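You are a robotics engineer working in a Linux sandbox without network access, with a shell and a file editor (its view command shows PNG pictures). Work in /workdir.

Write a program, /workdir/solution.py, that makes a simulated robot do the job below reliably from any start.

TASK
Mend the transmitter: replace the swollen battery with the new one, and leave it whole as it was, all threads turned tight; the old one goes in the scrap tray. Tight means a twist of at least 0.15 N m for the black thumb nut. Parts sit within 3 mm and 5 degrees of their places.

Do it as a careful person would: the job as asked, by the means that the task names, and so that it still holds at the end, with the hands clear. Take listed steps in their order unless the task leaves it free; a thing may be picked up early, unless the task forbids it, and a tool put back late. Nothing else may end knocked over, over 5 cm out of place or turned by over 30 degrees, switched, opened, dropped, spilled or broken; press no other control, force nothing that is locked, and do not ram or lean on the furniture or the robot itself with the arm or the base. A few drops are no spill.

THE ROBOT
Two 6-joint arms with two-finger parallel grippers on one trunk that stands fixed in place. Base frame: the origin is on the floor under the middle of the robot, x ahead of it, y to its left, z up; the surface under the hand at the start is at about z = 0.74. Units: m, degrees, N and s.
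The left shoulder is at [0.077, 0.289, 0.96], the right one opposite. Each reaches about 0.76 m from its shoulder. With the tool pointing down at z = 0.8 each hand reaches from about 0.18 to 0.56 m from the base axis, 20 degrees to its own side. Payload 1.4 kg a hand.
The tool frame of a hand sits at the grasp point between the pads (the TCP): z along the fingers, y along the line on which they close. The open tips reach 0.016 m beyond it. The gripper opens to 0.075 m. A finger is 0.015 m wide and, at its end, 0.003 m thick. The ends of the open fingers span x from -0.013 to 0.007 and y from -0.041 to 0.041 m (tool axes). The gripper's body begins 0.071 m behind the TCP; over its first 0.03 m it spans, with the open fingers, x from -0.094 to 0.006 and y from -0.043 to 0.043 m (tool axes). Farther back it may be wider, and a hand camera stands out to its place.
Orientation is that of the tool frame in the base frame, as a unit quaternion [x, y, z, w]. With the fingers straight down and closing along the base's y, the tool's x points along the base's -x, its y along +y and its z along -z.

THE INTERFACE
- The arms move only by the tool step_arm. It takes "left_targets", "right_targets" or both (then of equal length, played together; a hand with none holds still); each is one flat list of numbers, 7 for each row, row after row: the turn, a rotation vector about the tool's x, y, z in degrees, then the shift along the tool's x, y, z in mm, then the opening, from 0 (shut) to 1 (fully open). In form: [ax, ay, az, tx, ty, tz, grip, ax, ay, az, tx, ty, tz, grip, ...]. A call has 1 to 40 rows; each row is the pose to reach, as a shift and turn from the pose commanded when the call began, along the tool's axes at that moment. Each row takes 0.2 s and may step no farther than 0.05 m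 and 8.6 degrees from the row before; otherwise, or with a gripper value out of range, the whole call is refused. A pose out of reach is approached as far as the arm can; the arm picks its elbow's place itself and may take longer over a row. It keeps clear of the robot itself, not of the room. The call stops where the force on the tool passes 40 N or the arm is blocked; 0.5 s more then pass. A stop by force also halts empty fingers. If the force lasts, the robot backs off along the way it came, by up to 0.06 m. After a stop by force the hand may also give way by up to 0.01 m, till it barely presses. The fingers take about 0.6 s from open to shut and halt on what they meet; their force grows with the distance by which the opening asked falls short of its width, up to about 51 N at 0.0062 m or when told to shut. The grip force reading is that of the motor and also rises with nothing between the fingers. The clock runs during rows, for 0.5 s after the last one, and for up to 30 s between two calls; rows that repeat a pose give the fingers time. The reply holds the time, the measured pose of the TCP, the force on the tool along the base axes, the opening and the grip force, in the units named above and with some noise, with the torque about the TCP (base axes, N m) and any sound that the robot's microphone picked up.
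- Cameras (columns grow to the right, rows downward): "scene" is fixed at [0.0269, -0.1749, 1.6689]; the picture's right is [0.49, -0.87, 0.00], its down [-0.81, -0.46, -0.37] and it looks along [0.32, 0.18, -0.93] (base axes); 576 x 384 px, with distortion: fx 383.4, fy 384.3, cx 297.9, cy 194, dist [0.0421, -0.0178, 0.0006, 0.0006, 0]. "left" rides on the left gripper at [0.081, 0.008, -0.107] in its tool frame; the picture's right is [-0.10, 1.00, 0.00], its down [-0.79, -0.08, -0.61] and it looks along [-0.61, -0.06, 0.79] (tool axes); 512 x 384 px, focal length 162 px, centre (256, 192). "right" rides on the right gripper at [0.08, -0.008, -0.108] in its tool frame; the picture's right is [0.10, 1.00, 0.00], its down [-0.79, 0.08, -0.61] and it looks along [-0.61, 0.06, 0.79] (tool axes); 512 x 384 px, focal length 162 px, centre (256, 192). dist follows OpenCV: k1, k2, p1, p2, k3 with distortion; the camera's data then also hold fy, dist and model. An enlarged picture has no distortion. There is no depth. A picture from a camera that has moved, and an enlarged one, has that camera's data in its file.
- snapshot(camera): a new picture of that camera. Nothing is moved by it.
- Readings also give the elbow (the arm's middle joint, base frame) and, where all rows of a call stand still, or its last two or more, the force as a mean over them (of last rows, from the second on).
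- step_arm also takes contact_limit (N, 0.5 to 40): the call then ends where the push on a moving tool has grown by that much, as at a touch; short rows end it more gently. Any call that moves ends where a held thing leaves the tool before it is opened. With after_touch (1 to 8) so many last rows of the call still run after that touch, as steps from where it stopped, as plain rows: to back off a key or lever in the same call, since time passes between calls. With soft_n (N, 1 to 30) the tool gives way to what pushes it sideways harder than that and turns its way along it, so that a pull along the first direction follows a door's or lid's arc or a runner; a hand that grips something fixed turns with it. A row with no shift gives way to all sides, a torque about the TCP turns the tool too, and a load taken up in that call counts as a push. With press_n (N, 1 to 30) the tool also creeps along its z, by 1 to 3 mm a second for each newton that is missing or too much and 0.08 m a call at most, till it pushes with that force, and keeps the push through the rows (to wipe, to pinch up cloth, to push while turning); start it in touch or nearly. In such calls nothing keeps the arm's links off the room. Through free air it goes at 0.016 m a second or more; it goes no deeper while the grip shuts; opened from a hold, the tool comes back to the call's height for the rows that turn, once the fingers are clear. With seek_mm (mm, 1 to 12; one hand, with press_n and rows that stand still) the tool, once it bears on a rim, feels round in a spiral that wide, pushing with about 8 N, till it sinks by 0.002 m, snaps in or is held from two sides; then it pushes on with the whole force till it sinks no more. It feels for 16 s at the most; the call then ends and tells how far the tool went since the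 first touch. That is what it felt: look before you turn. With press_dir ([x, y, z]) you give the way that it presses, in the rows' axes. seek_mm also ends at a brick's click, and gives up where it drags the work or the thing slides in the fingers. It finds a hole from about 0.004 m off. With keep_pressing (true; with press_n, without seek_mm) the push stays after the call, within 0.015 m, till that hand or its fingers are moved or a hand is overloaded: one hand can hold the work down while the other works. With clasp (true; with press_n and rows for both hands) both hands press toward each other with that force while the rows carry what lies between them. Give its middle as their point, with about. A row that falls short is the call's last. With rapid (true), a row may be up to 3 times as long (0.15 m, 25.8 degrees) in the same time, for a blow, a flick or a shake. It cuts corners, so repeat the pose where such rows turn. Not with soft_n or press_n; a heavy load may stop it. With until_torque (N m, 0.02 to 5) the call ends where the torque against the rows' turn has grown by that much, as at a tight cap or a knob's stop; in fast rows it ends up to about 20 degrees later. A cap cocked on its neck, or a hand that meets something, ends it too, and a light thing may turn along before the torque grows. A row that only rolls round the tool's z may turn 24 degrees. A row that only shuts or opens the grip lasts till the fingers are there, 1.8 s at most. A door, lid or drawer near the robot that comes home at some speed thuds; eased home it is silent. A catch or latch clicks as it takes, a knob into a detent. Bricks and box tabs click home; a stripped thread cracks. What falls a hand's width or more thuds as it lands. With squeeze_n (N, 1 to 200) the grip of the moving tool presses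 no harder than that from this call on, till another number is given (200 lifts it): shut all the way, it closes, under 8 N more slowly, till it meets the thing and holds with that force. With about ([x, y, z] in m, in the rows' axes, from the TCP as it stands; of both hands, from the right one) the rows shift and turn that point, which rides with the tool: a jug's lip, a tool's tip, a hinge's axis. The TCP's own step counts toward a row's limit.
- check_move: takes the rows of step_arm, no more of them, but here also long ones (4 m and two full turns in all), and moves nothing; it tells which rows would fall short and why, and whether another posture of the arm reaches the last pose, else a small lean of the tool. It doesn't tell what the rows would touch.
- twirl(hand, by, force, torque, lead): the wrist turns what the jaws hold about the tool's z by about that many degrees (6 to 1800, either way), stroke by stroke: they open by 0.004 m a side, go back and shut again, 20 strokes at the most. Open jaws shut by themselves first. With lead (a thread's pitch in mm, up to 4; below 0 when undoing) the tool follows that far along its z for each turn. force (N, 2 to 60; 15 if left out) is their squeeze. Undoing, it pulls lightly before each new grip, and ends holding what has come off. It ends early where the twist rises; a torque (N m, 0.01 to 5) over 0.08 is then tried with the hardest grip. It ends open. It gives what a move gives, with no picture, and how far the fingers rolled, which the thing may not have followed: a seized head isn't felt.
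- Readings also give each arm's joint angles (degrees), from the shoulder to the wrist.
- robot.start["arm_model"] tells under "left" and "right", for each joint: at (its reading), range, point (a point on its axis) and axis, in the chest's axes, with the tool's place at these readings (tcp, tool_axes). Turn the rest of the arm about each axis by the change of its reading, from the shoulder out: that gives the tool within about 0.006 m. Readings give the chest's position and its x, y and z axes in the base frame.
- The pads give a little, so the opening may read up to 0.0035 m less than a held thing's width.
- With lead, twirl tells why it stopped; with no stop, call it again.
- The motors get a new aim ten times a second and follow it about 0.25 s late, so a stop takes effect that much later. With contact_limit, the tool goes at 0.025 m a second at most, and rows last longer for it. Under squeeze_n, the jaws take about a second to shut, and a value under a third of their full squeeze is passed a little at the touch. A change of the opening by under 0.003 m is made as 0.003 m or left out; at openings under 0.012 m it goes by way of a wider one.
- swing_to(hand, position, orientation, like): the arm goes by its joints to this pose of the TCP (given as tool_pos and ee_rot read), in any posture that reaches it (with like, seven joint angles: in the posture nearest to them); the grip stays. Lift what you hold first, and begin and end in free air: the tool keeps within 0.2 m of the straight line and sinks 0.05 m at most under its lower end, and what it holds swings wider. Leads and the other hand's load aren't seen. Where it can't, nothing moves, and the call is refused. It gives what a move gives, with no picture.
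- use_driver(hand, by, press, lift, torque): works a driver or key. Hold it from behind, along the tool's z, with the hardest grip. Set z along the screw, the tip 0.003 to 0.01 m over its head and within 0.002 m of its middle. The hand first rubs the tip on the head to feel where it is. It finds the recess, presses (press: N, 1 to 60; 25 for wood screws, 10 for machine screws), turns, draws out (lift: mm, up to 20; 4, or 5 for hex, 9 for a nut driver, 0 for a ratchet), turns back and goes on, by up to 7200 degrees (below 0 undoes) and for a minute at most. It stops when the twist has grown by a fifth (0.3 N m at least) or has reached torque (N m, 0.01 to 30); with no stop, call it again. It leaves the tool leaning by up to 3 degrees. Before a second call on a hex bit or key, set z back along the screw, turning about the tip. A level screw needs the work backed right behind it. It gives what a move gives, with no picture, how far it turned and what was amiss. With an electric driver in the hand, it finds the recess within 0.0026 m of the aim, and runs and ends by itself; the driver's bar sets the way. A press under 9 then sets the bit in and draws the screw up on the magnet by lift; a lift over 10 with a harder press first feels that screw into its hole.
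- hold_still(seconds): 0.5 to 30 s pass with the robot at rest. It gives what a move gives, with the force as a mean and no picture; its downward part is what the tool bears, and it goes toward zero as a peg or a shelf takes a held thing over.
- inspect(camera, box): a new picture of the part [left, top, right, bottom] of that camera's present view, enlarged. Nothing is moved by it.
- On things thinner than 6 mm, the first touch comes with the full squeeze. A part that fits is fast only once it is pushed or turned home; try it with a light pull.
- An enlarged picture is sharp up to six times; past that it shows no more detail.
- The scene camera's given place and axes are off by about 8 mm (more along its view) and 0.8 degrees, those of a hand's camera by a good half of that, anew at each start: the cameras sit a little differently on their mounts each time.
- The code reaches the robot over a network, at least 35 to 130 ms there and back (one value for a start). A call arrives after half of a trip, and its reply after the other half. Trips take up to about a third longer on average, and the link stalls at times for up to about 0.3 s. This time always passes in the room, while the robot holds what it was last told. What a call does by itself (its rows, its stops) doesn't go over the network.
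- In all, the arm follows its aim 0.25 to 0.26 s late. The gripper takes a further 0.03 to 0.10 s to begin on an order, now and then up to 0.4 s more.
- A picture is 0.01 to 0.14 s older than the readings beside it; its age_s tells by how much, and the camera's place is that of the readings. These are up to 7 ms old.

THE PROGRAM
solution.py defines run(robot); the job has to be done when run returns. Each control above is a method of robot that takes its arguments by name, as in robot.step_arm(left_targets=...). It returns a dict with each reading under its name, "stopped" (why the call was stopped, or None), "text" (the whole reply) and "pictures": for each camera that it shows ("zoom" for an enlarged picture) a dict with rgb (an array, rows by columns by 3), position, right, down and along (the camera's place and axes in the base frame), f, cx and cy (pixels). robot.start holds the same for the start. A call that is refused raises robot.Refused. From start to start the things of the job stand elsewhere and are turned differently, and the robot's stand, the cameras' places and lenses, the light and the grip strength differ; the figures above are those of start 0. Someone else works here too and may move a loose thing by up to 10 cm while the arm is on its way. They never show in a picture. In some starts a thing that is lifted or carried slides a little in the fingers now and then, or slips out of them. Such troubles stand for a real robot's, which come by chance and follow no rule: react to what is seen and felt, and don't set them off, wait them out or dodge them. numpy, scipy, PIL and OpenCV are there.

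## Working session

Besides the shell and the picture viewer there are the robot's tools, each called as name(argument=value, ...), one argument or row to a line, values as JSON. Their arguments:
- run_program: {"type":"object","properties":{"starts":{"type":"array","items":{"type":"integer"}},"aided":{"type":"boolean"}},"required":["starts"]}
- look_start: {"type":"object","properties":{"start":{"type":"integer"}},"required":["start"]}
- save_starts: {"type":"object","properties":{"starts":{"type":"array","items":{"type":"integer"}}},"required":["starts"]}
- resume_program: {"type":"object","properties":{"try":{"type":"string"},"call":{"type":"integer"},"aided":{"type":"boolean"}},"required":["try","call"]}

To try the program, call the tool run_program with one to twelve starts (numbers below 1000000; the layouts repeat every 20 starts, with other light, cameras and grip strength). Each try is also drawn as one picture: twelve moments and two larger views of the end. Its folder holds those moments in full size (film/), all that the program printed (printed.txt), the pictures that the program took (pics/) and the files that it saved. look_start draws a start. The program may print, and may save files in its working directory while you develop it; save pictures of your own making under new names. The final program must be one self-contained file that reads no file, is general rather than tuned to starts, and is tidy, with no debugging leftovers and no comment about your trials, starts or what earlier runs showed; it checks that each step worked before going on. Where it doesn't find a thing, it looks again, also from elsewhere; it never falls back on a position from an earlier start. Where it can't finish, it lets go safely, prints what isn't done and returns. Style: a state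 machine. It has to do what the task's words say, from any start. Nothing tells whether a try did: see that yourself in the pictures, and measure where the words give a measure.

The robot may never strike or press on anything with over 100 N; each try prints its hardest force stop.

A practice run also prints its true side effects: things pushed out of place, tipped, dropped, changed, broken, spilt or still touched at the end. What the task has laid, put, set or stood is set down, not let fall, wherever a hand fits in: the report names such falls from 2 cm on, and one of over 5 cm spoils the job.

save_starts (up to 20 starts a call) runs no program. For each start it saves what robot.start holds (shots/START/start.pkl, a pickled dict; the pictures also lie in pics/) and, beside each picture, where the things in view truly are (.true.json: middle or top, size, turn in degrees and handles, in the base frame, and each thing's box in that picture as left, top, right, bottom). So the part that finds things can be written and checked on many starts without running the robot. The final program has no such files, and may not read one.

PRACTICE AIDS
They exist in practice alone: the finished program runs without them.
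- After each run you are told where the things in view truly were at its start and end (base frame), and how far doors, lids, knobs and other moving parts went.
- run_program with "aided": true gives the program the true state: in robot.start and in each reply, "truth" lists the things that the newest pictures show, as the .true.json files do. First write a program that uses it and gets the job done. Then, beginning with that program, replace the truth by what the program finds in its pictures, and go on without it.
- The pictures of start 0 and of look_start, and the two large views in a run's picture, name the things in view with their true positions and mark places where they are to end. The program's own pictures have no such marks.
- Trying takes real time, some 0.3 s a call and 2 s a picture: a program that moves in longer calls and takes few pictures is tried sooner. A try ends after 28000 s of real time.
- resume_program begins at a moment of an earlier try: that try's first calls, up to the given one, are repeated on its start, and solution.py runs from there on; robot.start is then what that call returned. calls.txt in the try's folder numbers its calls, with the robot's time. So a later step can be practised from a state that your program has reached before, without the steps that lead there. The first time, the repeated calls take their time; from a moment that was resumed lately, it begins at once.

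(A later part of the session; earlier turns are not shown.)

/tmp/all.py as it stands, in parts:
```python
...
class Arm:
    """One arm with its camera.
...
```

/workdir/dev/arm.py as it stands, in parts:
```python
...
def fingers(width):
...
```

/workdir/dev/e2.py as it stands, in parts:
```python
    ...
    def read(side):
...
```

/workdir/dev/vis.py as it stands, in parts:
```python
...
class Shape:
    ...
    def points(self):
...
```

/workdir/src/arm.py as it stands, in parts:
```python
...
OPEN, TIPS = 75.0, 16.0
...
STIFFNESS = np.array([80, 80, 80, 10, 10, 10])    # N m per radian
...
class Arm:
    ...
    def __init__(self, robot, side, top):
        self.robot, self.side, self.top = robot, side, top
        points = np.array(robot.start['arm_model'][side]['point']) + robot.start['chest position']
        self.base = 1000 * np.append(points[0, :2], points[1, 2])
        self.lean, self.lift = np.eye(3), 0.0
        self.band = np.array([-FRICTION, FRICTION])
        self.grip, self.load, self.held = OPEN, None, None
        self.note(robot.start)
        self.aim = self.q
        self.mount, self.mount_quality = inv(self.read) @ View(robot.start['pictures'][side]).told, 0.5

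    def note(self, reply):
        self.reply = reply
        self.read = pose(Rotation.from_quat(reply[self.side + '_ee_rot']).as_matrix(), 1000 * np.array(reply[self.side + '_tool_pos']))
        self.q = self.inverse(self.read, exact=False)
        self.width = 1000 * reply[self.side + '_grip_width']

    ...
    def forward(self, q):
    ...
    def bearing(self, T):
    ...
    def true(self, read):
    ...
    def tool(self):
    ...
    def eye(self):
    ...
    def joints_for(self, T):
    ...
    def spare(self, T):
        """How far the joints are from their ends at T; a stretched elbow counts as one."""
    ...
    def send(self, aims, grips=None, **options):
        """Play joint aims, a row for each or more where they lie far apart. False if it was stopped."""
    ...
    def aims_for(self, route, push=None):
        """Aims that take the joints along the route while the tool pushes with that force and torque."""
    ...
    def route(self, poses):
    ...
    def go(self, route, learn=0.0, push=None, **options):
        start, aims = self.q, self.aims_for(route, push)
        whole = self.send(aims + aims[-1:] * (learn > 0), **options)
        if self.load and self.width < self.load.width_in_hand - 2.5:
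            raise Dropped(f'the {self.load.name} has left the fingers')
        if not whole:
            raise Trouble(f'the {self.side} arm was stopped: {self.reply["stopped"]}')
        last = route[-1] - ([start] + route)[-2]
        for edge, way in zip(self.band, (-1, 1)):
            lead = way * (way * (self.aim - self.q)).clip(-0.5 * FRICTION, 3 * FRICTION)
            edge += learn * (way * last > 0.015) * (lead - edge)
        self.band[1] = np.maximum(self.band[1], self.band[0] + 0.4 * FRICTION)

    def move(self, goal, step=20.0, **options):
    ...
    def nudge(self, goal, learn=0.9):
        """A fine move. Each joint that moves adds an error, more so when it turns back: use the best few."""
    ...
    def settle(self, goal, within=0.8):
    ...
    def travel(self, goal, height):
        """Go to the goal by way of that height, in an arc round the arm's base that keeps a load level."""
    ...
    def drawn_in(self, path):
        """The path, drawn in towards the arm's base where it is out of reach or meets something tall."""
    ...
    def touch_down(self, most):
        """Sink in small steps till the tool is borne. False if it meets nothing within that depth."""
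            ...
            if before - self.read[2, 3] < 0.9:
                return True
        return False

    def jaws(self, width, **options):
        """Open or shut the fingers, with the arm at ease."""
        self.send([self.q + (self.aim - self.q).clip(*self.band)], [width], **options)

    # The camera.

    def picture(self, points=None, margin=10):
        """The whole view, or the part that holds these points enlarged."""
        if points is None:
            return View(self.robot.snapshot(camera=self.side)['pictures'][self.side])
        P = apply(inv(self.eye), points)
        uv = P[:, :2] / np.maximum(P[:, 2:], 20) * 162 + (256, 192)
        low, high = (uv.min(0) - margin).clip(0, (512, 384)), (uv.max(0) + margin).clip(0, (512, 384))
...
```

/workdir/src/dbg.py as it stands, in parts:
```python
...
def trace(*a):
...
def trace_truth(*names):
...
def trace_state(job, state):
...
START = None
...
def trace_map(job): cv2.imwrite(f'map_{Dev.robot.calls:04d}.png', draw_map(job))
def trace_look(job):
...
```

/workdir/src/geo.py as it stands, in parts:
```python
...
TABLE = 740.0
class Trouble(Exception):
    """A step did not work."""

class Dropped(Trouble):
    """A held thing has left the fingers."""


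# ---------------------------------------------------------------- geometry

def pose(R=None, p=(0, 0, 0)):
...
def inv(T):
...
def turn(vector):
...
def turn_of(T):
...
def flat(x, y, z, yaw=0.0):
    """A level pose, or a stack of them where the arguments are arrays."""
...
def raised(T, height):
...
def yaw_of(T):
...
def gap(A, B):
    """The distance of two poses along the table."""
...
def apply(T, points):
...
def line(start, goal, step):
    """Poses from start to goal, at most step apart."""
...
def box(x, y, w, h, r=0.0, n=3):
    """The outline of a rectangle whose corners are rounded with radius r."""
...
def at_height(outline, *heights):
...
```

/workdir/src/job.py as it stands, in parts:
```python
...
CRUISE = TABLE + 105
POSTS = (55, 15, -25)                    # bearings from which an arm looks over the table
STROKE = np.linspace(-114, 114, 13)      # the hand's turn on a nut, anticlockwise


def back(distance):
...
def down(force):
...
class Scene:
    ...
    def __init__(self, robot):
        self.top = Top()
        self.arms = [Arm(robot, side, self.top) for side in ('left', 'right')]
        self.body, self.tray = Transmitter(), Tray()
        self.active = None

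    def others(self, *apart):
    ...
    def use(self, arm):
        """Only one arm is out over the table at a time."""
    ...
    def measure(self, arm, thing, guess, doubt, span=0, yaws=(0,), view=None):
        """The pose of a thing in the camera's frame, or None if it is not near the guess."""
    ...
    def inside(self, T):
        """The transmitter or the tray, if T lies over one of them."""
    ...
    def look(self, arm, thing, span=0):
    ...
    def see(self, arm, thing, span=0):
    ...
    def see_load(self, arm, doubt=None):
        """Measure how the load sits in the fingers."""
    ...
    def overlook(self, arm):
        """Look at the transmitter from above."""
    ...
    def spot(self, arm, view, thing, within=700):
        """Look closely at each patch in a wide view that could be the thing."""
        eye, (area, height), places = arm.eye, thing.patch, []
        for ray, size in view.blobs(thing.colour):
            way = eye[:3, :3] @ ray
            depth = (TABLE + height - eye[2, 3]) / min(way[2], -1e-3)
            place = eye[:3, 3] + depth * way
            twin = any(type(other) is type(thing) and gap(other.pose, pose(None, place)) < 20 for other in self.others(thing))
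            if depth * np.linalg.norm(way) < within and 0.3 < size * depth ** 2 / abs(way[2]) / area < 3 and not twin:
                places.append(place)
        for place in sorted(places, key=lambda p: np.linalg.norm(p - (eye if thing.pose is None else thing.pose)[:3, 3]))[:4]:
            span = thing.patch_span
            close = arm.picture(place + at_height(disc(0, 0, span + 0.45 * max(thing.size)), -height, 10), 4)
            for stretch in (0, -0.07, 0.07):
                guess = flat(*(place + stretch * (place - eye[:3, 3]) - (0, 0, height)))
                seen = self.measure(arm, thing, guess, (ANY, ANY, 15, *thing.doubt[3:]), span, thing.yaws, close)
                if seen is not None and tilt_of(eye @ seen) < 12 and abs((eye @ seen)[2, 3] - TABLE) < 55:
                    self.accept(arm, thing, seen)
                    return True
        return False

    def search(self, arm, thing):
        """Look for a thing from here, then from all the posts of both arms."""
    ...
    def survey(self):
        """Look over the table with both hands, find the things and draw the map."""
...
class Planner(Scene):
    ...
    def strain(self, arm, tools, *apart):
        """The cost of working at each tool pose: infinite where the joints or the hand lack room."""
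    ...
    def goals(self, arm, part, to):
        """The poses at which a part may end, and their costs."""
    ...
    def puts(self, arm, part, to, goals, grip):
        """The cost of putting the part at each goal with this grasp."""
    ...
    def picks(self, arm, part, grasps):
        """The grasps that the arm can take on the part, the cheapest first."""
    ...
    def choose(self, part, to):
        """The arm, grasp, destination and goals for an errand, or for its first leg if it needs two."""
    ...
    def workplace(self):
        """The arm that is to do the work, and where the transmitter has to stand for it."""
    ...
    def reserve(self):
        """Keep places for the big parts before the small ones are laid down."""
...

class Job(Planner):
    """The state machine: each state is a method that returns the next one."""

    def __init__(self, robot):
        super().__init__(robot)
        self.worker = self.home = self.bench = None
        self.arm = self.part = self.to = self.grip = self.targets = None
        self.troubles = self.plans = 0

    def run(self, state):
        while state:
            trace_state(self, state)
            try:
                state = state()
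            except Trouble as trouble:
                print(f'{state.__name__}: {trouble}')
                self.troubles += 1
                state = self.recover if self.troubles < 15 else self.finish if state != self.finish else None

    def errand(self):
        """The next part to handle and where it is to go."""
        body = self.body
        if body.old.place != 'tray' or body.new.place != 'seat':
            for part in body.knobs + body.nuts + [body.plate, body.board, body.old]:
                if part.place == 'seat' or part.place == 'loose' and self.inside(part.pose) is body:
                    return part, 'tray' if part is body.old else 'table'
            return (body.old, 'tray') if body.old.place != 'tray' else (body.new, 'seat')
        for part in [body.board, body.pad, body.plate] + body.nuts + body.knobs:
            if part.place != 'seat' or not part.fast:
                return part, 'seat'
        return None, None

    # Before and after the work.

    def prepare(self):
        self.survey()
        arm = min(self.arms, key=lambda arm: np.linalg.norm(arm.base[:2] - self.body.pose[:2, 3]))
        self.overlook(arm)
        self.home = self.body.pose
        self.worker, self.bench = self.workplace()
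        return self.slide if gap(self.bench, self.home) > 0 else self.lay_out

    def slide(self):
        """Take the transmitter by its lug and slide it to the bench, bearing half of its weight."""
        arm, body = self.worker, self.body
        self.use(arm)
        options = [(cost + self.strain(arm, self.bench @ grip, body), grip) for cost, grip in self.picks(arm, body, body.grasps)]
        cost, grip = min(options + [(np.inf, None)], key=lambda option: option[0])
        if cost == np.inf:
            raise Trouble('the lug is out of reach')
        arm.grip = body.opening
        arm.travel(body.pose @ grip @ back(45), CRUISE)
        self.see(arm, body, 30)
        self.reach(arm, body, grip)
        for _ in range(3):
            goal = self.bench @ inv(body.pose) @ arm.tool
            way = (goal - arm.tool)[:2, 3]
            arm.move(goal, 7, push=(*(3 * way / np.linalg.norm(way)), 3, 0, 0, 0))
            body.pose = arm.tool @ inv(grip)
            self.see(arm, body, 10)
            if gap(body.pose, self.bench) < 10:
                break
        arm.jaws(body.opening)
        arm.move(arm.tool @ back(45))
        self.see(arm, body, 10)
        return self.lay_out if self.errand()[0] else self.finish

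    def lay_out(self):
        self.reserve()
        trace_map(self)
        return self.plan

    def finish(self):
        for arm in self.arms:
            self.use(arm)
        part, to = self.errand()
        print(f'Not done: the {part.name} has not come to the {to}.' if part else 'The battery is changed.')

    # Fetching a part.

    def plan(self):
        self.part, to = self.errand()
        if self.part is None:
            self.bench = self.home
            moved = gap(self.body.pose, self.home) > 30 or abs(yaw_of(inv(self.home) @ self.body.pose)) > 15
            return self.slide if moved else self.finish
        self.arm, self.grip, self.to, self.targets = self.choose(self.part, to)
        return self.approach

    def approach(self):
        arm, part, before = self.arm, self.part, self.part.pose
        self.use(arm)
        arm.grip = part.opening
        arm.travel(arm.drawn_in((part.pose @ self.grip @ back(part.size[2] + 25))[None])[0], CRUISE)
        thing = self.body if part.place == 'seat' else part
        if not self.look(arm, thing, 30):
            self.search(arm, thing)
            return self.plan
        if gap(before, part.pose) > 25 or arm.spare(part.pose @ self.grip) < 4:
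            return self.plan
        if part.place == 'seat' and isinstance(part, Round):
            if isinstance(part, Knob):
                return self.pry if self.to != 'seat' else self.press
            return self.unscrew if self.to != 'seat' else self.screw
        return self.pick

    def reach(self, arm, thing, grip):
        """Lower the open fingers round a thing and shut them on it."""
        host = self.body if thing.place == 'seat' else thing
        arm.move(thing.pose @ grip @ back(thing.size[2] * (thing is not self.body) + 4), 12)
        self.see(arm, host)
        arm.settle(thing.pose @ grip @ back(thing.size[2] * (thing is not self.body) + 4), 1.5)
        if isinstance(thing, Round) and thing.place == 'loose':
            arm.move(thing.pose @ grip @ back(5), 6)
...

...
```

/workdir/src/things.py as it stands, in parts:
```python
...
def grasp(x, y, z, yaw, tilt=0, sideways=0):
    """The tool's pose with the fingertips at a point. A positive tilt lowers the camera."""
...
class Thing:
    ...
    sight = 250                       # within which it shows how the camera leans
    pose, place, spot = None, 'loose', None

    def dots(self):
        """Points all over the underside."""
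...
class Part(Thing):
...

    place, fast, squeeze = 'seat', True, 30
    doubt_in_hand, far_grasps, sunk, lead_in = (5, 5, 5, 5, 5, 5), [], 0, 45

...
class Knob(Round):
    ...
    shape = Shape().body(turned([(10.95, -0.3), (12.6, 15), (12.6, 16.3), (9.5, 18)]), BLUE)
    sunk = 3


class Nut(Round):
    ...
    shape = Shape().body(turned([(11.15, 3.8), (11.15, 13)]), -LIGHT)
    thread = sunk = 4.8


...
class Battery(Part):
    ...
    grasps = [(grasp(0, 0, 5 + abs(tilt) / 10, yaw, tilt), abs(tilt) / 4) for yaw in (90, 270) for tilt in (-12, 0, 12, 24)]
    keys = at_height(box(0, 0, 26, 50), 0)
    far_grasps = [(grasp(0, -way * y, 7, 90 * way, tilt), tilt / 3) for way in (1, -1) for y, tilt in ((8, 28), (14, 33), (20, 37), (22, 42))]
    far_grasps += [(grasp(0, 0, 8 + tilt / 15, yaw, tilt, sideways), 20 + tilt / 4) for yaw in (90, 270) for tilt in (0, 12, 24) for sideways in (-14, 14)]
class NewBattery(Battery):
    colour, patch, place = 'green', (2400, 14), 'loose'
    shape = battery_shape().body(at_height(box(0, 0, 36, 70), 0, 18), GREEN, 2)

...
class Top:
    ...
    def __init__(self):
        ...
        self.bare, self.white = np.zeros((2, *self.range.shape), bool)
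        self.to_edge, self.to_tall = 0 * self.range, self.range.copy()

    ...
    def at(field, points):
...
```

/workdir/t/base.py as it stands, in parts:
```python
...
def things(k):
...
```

```bash
cd /workdir
python3 - <<'E'
import re
p='/workdir/src/job.py'; s=open(p).read()
head=s[:s.index('class Job(Planner):')]
head=head.replace("""            if depth * np.linalg.norm(way) < within and 0.3 < size * depth ** 2 / abs(way[2]) / area < 3 and not twin:
""","""            if depth * np.linalg.norm(way) < within and 0.3 < size * depth ** 2 / abs(way[2]) / area < 3 and self.top.bears(place) and not twin:
""")
job='''class Job(Planner):
    """The state machine: each state is a method that returns the next one."""

    def __init__(self, robot):
        super().__init__(robot)
        self.home = self.bench = None
        self.arm = self.part = self.to = self.grip = self.targets = self.goal = self.route = None
        self.troubles = self.errands = 0

    def run(self, state):
        while state:
            trace_state(self, state)
            try:
                state = state()
            except Trouble as trouble:
                print(f'{state.__name__}: {trouble}')
                self.troubles += 1
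                state = self.report if state == self.finish else self.recover if self.troubles < 20 else self.finish

    def to_do(self):
        """The parts that are still to be handled, in order, each with the place it is to go to."""
        body, errands = self.body, []
        layers = body.knobs + body.nuts + [body.plate, body.board]
        if body.old.place != 'tray' or not body.new.fast:
            errands += [(part, 'table') for part in body.parts if part.place == 'loose' and part.pose is not None and self.inside(part.pose) is body and part is not body.old]
            errands += [(part, 'table') for part in layers if part.place == 'seat']
            errands += [(body.old, 'tray')] * (body.old.place != 'tray')
        return errands + [(part, 'seat') for part in [body.new, body.board, body.pad, body.plate] + body.nuts + body.knobs if not part.fast]

    # Before and after the work.

    def prepare(self):
        self.survey()
        self.overlook(min(self.arms, key=lambda arm: np.linalg.norm(arm.base[:2] - self.body.pose[:2, 3])))
        self.home = self.body.pose
        self.worker, self.bench = self.workplace()
        return self.slide if gap(self.bench, self.home) > 0 else self.lay_out

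    def slide(self):
        """Take the transmitter by its lug and slide it to the bench, bearing half of its weight."""
        arm, body = self.worker, self.body
        self.use(arm)
        options = [(cost + self.strain(arm, self.bench @ grip, body), grip) for cost, grip in self.picks(arm, body, body.grasps)]
        cost, grip = min(options + [(np.inf, None)], key=lambda option: option[0])
        if cost == np.inf:
            raise Trouble('the lug is out of reach')
        arm.grip = body.opening
        arm.travel(body.pose @ grip @ back(45), CRUISE)
        self.see(arm, body, 30)
        self.reach(arm, body, grip, 0)
        for _ in range(3):
            goal = self.bench @ inv(body.pose) @ arm.tool
            way = (goal - arm.tool)[:2, 3]
            arm.move(goal, 7, push=(*(3 * way / np.linalg.norm(way)), 3, 0, 0, 0))
            body.pose = arm.tool @ inv(grip)
            self.see(arm, body, 10)
            if gap(body.pose, self.bench) < 10:
                break
        arm.open(body.opening)
        arm.move(arm.tool @ back(45))
        self.see(arm, body, 10)
        return self.lay_out if self.to_do() else self.finish

    def lay_out(self):
        self.reserve()
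        trace_map(self)
        return self.plan

    def finish(self):
        """Lay down whatever is held, and take the hands away."""
        arm = self.active
        if arm.load:
            arm.touch_down(300)
            arm.load.place, arm.load = 'loose', None
        arm.open(min(OPEN, arm.width + 12))
        self.use(None)
        return self.report

    def report(self):
        for part, to in self.to_do():
            print(f'Not done: the {part.name} is still to go to the {to}.')
        if not self.to_do():
            print('The battery is changed and the transmitter is whole.')

    def recover(self):
        """Get clear of the work, and see how things stand."""
        arm = self.active
        if arm.has_lost_load():
            part, arm.load = arm.load, None
            part.place, part.pose = 'loose', flat(*(arm.tool @ arm.held)[:2, 3], TABLE)
        if not arm.load:
            arm.open(min(OPEN, max(arm.grip, arm.width + 12)))
        arm.move(arm.drawn_in(raised(arm.tool, max(0, CRUISE - arm.tool[2, 3]))[None])[0], 10)
        if self.worker is None:
            return self.prepare
        if arm.load:
            self.to, self.targets = 'table', self.goals(arm, self.part, 'table')
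            return self.carry
        self.overlook(self.worker)
        return self.plan

    # Fetching a part.

    def plan(self):
        self.errands += 1
        if self.errands > 60:
            return self.finish
        if not self.to_do():
            self.bench = self.home
            moved = gap(self.body.pose, self.home) > 30 or abs(yaw_of(inv(self.home) @ self.body.pose)) > 15
            return self.slide if moved else self.finish
        self.part, to = self.to_do()[0]
        self.arm, self.grip, self.to, self.targets = self.choose(self.part, to)
        self.route = None
        return self.approach

    def approach(self):
        arm, part, before = self.arm, self.part, self.part.pose
        self.use(arm)
        arm.grip = part.opening
        arm.travel(arm.drawn_in((part.pose @ self.grip @ back(part.size[2] + 25))[None])[0], CRUISE)
        thing = self.body if part.place == 'seat' else part
        if not self.look(arm, thing, 30):
            self.search(arm, thing)
            return self.plan
        if gap(before, part.pose) > 25 or arm.spare(part.pose @ self.grip) < 4:
            return self.plan
        if part.place == 'seat' and isinstance(part, Nut):
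            arm.move(part.pose @ self.grip @ back(5), 10)
            return self.screw if self.to == 'seat' else self.unscrew
        return self.pry if part.fast and part.snaps else self.pick

    def reach(self, arm, thing, grip, above, ground=None):
        """Lower the open fingers round a thing from that far above, to the ground if its height is given, and shut them."""
        arm.move(thing.pose @ grip @ back(above + 4), 12)
        self.see(arm, self.body if thing.place == 'seat' else thing)
        goal = thing.pose @ grip
        arm.settle(goal @ back(above + 4), 1.5)
        if ground is not None:
            goal = raised(goal, ground + 4 - apply(grip, (0, 0, TIPS))[2])
        arm.move(goal, 6)
        arm.settle(goal, 1.2)
        if ground is not None and not arm.touch_down(12):
            raise Trouble(f'the fingers meet no ground beside the {thing.name}')
        arm.shut(thing)

    def take(self, T):
        """Note that the fingers hold the part, which is at T."""
        arm, part = self.arm, self.part
        arm.load, arm.held, part.place, part.fast = part, inv(arm.tool) @ T, 'hand', False

    def pick(self):
        arm, part = self.arm, self.part
        seated, grounded = part.place == 'seat', isinstance(part, Round)
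        self.reach(arm, part, self.grip, part.size[2], -2 * seated if grounded else None)
        self.take(arm.tool @ inv(self.grip) if grounded and not seated else part.pose)
        if grounded:
            self.see_load(arm, (5, 1, 0.3, 1, 1, 0.1))
        return self.press if seated and self.to == 'seat' else self.lift

    def lift(self):
        arm, part = self.arm, self.part
        host = self.inside(arm.tool @ arm.held)
        arm.move(raised(arm.tool, part.entry + 8), 4)
        self.see_load(arm)
        if host is self.body and part is not self.body.plate:
            self.see(arm, self.body, 6)
            if self.offset(arm.tool @ arm.held)[2, 3] < 4:
                arm.touch_down(40)
                arm.load, part.place, part.fast = None, 'seat', True
                raise Trouble(f'the {part.name} sticks in the housing')
        return self.carry

    def pry(self):
        """Lever a part out of its push fit: the fingertips bear on the transmitter, so that it stays down."""
        arm, part = self.arm, self.part
        self.reach(arm, part, self.grip @ pose(None, (5, 0, 0)), part.size[2], part.ground)
        start, held = arm.tool, inv(arm.tool) @ part.pose
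        for tilt in (3, 7, 12, 18):
            if 'pop' not in arm.heard:
                arm.move(start @ pose(None, (-5, 0, 0)) @ pose(turn([0, -tilt, 0])) @ pose(None, (5, 0, 0)), push=down(3))
        if 'pop' not in arm.heard:
            raise Trouble(f'the {part.name} does not come out')
        arm.move(raised(arm.tool, 5))
        self.take(flat(*(arm.tool @ held)[:3, 3], yaw_of(part.pose)))
        return self.lift

    def stroke(self, way):
        """The joints for one turn of the hand on the nut, corrected by a look at both ends and the middle."""
        arm, nut, routes = self.arm, self.part, []
        yaws = arm.bearing(nut.pose) + way * STROKE

        def poses(yaws):
            return flat(*nut.pose[:3, 3], yaws) @ grasp(0, 0, 5, 0)

        for k in (12, 6, 0):
            arm.go(arm.route(poses(np.linspace(arm.q[0] + arm.q[5], yaws[k], 8))), learn=0.3, rapid=True)
            self.see(arm, self.body, 6)
            routes.append(arm.route(poses(yaws)))
        weights = [np.interp(np.arange(13), (0, 6, 12), row) for row in np.eye(3)[::-1]]
        return list(np.einsum('rk,rkj->kj', weights, routes))

    def grip_nut(self, way):
        """Take the nut at the start of a stroke. The stroke is measured anew when the nut has strayed from it."""
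        arm, nut = self.arm, self.part
        if self.route is not None:
            arm.go(self.route[::-1][np.abs(np.array(self.route)[::-1, 5] - arm.q[5]).argmin():], rapid=True)
            self.see(arm, self.body, 6)
            trace('stray', gap(arm.true(arm.forward(self.route[0])), nut.pose), gap(arm.tool, nut.pose))
        if self.route is None or gap(arm.true(arm.forward(self.route[0])), nut.pose) > 2.5:
            self.route = self.stroke(way)
        if gap(arm.tool, nut.pose) > 2.5:
            arm.settle(arm.true(arm.forward(self.route[0])), 2)
        arm.shut(nut)

    def unscrew(self):
        """One stroke. From the turn on where the thread may end, a light lift tells whether the nut is free."""
        arm, nut = self.arm, self.part
        self.grip_nut(1)
        start = arm.q[5]
        whole = arm.send(arm.aims_for(self.route[1:]), rapid=True)
        nut.turned += abs(arm.q[5] - start)
        if whole and nut.turned > nut.full_turn:
            self.see(arm, self.body, 6)
            low = arm.tool[2, 3]
            arm.move(raised(arm.tool, 6), 3)
            self.see(arm, self.body, 6)
            rise = arm.tool[2, 3] - low
            trace('rise', rise)
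            if rise > 3:
                self.take(raised(nut.pose, nut.sunk + rise))
                return self.lift
            arm.go(self.route[-1:])
        arm.open(nut.opening)
        if nut.turned > 2 * nut.full_turn:
            raise Trouble('the nut does not come off')
        return self.unscrew

    # Delivering it.

    def carry(self):
        arm, part = self.arm, self.part
        self.use(arm)
        poses, costs = self.targets
        if self.to == 'table' and part.spot is not None and self.puts(arm, part, 'table', (part.spot, 0), inv(arm.held)) < np.inf:
            poses, costs = part.spot[None], np.zeros(1)
        costs = self.puts(arm, part, self.to, (poses, costs), inv(arm.held)) + np.abs(arm.joints_for(poses @ inv(arm.held))[:, 5] - arm.q[5]) / 40
        if costs.min(initial=np.inf) == np.inf:
            raise Trouble(f'the {part.name} cannot be brought to the {self.to} in this grasp')
        self.goal = poses[costs.argmin()].copy()
        arm.travel(arm.drawn_in((raised(self.goal, part.lead_in if self.to == 'seat' else 35) @ inv(arm.held))[None])[0], CRUISE)
        self.see_load(arm)
        host = {'seat': self.body, 'tray': self.tray}.get(self.to)
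        if host:
            before = host.pose
            if not self.look(arm, host, 30):
                self.search(arm, host)
            if gap(before, host.pose) > 25 or self.active is not arm or gap(arm.tool @ arm.held, self.goal) > 60:
                self.targets = self.goals(arm, part, self.to)
                return self.carry
        return self.insert if self.to == 'seat' else self.set_down

    def set_down(self):
        arm, part = self.arm, self.part
        if self.to == 'tray':
            self.goal[:2, 3] = self.tray.pose[:2, 3]
        arm.move(raised(self.goal, 7) @ inv(arm.held), 10)
        if not arm.touch_down(30):
            raise Trouble(f'the {part.name} meets no ground')
        trace('ground', (arm.tool @ arm.held)[2, 3] - self.goal[2, 3])
        if (arm.tool @ arm.held)[2, 3] > self.goal[2, 3] + 10:
            self.top.block(apply(self.goal, part.dots()))
            part.spot = None
            raise Trouble(f'something lies under the {part.name}')
        return self.release

    def offset(self, T):
        """The part's pose T in the frame of its seat; a round part may be turned any way."""
        T = inv(self.body.pose @ self.part.seat) @ T
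        return T @ flat(0, 0, 0, -yaw_of(T)) if isinstance(self.part, Round) else T

    def above_seat(self, height):
        """The tool's pose that holds the load at that height over its seat."""
        arm = self.arm
        now = arm.tool @ arm.held
        return now @ inv(self.offset(now)) @ flat(0, 0, height) @ inv(arm.held)

    def align(self, height):
        arm, part = self.arm, self.part
        self.see(arm, self.body, 10)
        self.see_load(arm)
        for _ in range(7):
            error = apply(self.offset(arm.tool @ arm.held), part.keys) - part.keys - (0, 0, height)
            trace('align', part.name, self.offset(arm.tool @ arm.held), np.abs(error).max(0))
            if np.linalg.norm(error[:, :2], axis=1).max() < part.play and np.abs(error[:, 2]).max() < 1.3:
                return
            if np.abs(error).max() > 5:
                arm.move(self.above_seat(height), 6, learn=0.3)
            elif not arm.nudge(self.above_seat(height)):
                return
            self.see(arm, self.body)

    def insert(self):
        arm, part = self.arm, self.part
        arm.move(self.above_seat(part.entry + 8), 10, learn=0.3)
        for attempt in range(4):
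            self.align(part.entry + 2.5)
            trace_look(self)
            for height in (part.entry - 5, part.sunk):
                arm.move(self.above_seat(height), 1.5 if height == part.entry - 5 else 3, push=down(2))
                left = self.offset(arm.tool @ arm.held)[2, 3] - height
                trace('sunk', height, left)
                trace_look(self)
                if left > 1.5:
                    break
            else:
                return self.press if part.snaps else self.release
            arm.move(raised(arm.tool, part.entry + 3 - height - left), 4)
        raise Trouble(f'the {part.name} does not go in')

    def press(self):
        """Push a part home, harder each time, till its snap is heard."""
        arm, part = self.arm, self.part
        for force in (8, 14, 22):
            if 'snap' not in arm.heard:
                arm.move(self.above_seat(0), 2, push=down(force))
                trace_look(self)
        part.fast = 'snap' in arm.heard
        return self.release

    def release(self):
        arm, part = self.arm, self.part
        part.pose, arm.load, part.place, part.spot = arm.tool @ arm.held, None, 'loose', None
        arm.open(part.opening)
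        arm.move(arm.tool @ back(part.size[2] + 12), 10)
        self.review(part)
        return self.plan

    def review(self, part):
        """Look where a part has come to lie, and name its place."""
        arm, snapped, part.fast = self.arm, part.fast, False
        if self.inside(part.pose) is self.body and part is not self.body.plate:
            relative = inv(self.body.pose) @ part.pose
            self.see(arm, self.body)
            part.pose = self.body.pose @ relative
        self.see(arm, part, 6)
        host = self.inside(part.pose)
        if host is self.body:
            off = self.offset(part.pose)
            trace('review', off)
            trace_truth(part.name[-5:])
            if np.linalg.norm(off[:2, 3]) < 2.5 and off[2, 3] < part.sunk + 2 and np.linalg.norm(turn_of(off)) < 3:
                part.place, part.pose = 'seat', self.body.pose @ part.seat
                part.fast = snapped if part.snaps else not isinstance(part, Nut)
        elif host is self.tray:
            part.place = 'tray'

    def screw(self):
        """One stroke, which ends early when the nut begins to bear."""
        arm, nut = self.arm, self.part
        self.grip_nut(-1)
        start = arm.q[5]
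        whole = arm.send(arm.aims_for(self.route[1:], down(2)), rapid=True, until_torque=0.12)
        nut.turned -= abs(arm.q[5] - start)
        trace('screwed', nut.turned, arm.twist())
        trace_look(self)
        bears = not whole or arm.twist() > 0.1
        arm.open(nut.opening)
        if nut.turned < -nut.full_turn:
            raise Trouble('the nut does not bite')
        return self.tighten if bears else self.screw

    def tighten(self):
        """Turn the nut in short steps till the wrist feels it tight, and see that it is down on the plate."""
        arm, nut = self.arm, self.part
        self.grip_nut(-1)
        for a, b in zip(self.route[:6], self.route[1:]):
            for q in ((a + b) / 2, b):
                if not nut.fast and arm.send(arm.aims_for([q], down(3))):
                    trace('twist', arm.twist())
                    nut.fast = arm.twist() > TIGHT
        arm.open(nut.opening)
        if not nut.fast:
            return self.screw
        arm.move(arm.tool @ back(20), 10)
        self.see(arm, self.body, 6)
        seen = self.measure(arm, nut, nut.pose, (0.2, 0.2, 5, 1, 1, 0.1))
        trace('nut height', None if seen is None else self.offset(arm.eye @ seen))
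        trace_truth('nut')
        if seen is None or self.offset(arm.eye @ seen)[2, 3] > 2:
            nut.fast = False
            raise Trouble('the nut is not down on the plate')
        return self.plan
'''
head=head.replace("anticlockwise\n","anticlockwise\nTIGHT = 0.24                             # N m; the twist given to a nut, with a margin\n")
head=head.replace("        self.active = None\n","        self.active = self.worker = None\n")
open(p,'w').write(head+job)

p='/workdir/src/arm.py'; s=open(p).read()
s=s.replace("""        self.grip, self.load, self.held = OPEN, None, None
""","""        self.grip, self.load, self.held, self.heard = OPEN, None, None, ''
""")
s=s.replace("""        self.reply = reply
""","""        self.reply = reply
        self.heard += ''.join(line for line in reply['text'].splitlines() if line.startswith('heard'))
""")
s=s.replace("""        if self.load and self.width < self.load.width_in_hand - 2.5:
            raise Dropped(""","""        if self.has_lost_load():
            raise Trouble(""")
old=s[s.index("    def jaws(self"):s.index("    # The camera.")]
s=s.replace(old,'''    def twist(self):
        """The torque that the roll joint gives beyond its friction."""
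        lead = (self.aim - self.q)[5]
        return np.radians(abs(lead - np.clip(lead, *self.band[:, 5]))) * STIFFNESS[5]

    # The fingers.

    def jaws(self, order, width, **options):
        """Give the fingers an order, with the arm at ease, and wait till they have come to that width."""
        aim = self.q + (self.aim - self.q).clip(*self.band)
        for _ in range(4):
            self.send([aim], [order], **options)
            if abs(self.width - width) < 1.8:
                break

    def open(self, width):
        self.jaws(width, width)

    def shut(self, thing):
        self.heard = ''
        self.jaws(0, thing.width_in_hand, squeeze_n=thing.squeeze)
        if abs(self.width - thing.width_in_hand) > 3:
            raise Trouble(f'the fingers have missed the {thing.name}')

    def has_lost_load(self):
        return self.load is not None and self.width < self.load.width_in_hand - 3.5

''')
open(p,'w').write(s)

p='/workdir/src/geo.py'; s=open(p).read()
s=s.replace('''class Dropped(Trouble):
    """A held thing has left the fingers."""


''','')
open(p,'w').write(s)

p='/workdir/src/things.py'; s=open(p).read()
s=s.replace("""    pose, place, spot = None, 'loose', None
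""","""    pose, place, spot = None, 'loose', None
""")
s=s.replace("""    place, fast, squeeze = 'seat', True, 30
""","""    place, fast, squeeze, snaps, play = 'seat', True, 30, False, 0.5
""")
s=s.replace("""    sunk = 3
""","""    sunk, snaps, ground, squeeze = 3, True, -2, 25
""")
s=s.replace("""    thread = sunk = 4.8
""","""    sunk, squeeze, full_turn, turned = 4.8, 25, 2100, 0
""")
s=s.replace("""    keys = at_height(box(0, 0, 26, 50), 0)
""","""    keys, snaps, ground, play, sunk = at_height(box(0, 0, 26, 50), 0), True, 0, 0.7, 1
""")
s=s.replace("""    colour, patch, place = 'green', (2400, 14), 'loose'
""","""    colour, patch, place, fast = 'green', (2400, 14), 'loose', False
""")
s=s.replace("self.to_edge, self.to_tall = 0 * self.range, self.range.copy()","self.to_edge, self.to_tall = self.range.copy(), self.range.copy()")
s+='''
    def bears(self, point):
        return self.at(self.to_edge, point) > 0 and self.at(self.to_tall, point) > 0

    def block(self, points):
        """Lay nothing more at these points."""
        near = np.linalg.norm(self.CELLS[:, :, None] - points, axis=3).min(2) < 20
        self.to_edge[near] = 1
'''
open(p,'w').write(s)
E
./build.sh && python3 -c "
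import sys; sys.path.insert(0,'t'); import base" && grep -n "turn(\[0, -tilt" src/*.py
```

```text
src/job.py:458:                arm.move(start @ pose(None, (-5, 0, 0)) @ pose(turn([0, -tilt, 0])) @ pose(None, (5, 0, 0)), push=down(3))
src/things.py:14:    return flat(x, y, z, yaw) @ pose(turn([sideways, 0, 0]) @ turn([0, -tilt, 0])) @ DOWN @ pose(None, (0, 0, -TIPS))
```

```bash
cd /workdir && python3 - <<'E'
p='/workdir/src/job.py'; s=open(p).read()
old=s[s.index("    def pick(self):"):s.index("    def lift(self):")]
s=s.replace(old,'''    def pick(self):
        arm, part = self.arm, self.part
        if part.place == self.to == 'seat':
            self.reach(arm, part, raised(self.grip, 4), part.size[2])
            self.take(raised(part.pose, part.sunk))
            return self.press
        if isinstance(part, Round):
            self.reach(arm, part, self.grip, part.size[2], 0)
            self.take(arm.tool @ inv(self.grip))
            self.see_load(arm, (5, 1, 0.3, 1, 1, 0.1))
        else:
            self.reach(arm, part, self.grip, part.size[2])
            self.take(part.pose)
        return self.lift

''')
s=s.replace("self.reach(arm, body, grip, 0)","self.reach(arm, body, grip, 14)")
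open(p,'w').write(s)
E
cat > x/p1.py <<'E'
Arm.heard=''; Job.errands=0; Job.route=None; START='pry'
E
./build.sh runs/015_start18/ck_0246_pick.pkl x/p1.py
cat > show.sh <<'E'
#!/bin/bash
# show.sh run_dir from to [width]: compact log
awk -v a=$2 -v b=$3 '{ if ($1 ~ /^[0-9]+$/) n=$1; if (n>=a && n<=b) print }' /workdir/runs/$1/printed.txt | sed -E 's/ +/ /g; s/ lead \[.*//; s/ lean \[.*//; s/\[ /[/g' | cut -c1-${4:-130}
E
chmod +x show.sh
```

```text
try 015_start18 call 246
```

resume_program(
  try="015_start18",
  call=246,
  aided=true,
)

```text
start 18: the program ran to its end; ended at 1406 s after 946 calls; force stops 0; side effects: none; picture: runs/020_start18/film.png
truly, at the start (base frame, m): transmitter housing middle [0.39, 0.302, 0.766], turned -117.0 degrees; screen board middle [0.357, 0.32, 0.774], turned -117.0 degrees; orange key pad middle [0.329, 0.334, 0.776], turned -117.0 degrees; white face plate middle [0.357, 0.32, 0.785], turned -117.0 degrees; new battery middle [0.23, 0.106, 0.749], turned -70.0 degrees; black thumb nut middle [0.35, 0.393, 0.786], turned -117.0 degrees; black thumb nut middle [0.293, 0.283, 0.786], turned -117.0 degrees; blue stick knob middle [0.398, 0.364, 0.79], turned -117.0 degrees; blue stick knob middle [0.345, 0.261, 0.79], turned -117.0 degrees; scrap top [0.285, -0.12, 0.744], turned -90.0 degrees; scrap tray middle [0.285, -0.12, 0.754], turned -90.0 degrees; leaflet middle [0.664, 0.169, 0.873], turned -90.0 degrees
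truly, at the end (base frame, m): transmitter housing middle [0.379, 0.308, 0.766], turned -116.0 degrees; screen board middle [0.262, 0.462, 0.748], turned 1.0 degrees; orange key pad middle [0.263, 0.431, 0.75], turned 1.0 degrees; white face plate middle [0.439, 0.5, 0.752], turned -29.0 degrees; new battery middle [0.345, 0.325, 0.754], turned -116.0 degrees; black thumb nut middle [0.336, 0.398, 0.786], turned -63.0 degrees; black thumb nut middle [0.359, 0.241, 0.752], turned -171.0 degrees; blue stick knob middle [0.282, 0.197, 0.749], turned -121.0 degrees; blue stick knob middle [0.361, 0.16, 0.749], turned -122.0 degrees; swollen battery middle [0.281, -0.125, 0.753], turned 104.0 degrees; scrap top [0.285, -0.12, 0.744], turned -90.0 degrees; scrap tray middle [0.285, -0.12, 0.754], turned -90.0 degrees
 -1.2  9.7] Mz -0.03 w18.5 lead [ 0.19  2.56  0.83 -0.24  3.1  -0.3 ]
1188     . l t1400 [346.1 227.0 789.5 y-179.5 t5.5] F [ 2.  -1.  11.6] Mz -0.02 w0.0 lead [ 0.36  2.57  0.9   0.    4.81 -0.78]
1189     . l t1400 [346.1 227.0 789.5 y-179.5 t5.5] F [ 1.7 -3.3 10.2] Mz 0.05 w0.0 lead [ 0.37  2.66  0.78  0.15  4.79 -0.79]
1190     . l t1401 [346.1 227.1 789.5 y-179.5 t5.5] F [ 2.6 -2.2 11.4] Mz 0.02 w0.0 lead [ 0.35  2.67  0.77  0.15  4.79 -0.77]
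pick: the fingers have missed the thumb nut
1190 == finish t=1401 cpu=28 thumb nut seat
1191     . l t1403 [336.2 228.7 783.0 y-179.3 t6.0] F [-0.5 -0.1  1.7] Mz -0.01 w12.0 lead [ 0.16  1.43 -0.74  0.66  0.83 -0.18]
1192     . l t1406 [264.9 398.1 959.7 y-154.7 t9.6] F [ 0.5 -1.4 -1. ] Mz 0.02 w12.0 lead [-0.12  0.29 -1.49  0.26  0.41 -0.03]
1192 == report t=1406 cpu=28 thumb nut seat
Not done: the thumb nut is still to go to the seat.
Not done: the stick knob is still to go to the seat.
Not done: the stick knob is still to go to the seat.
```

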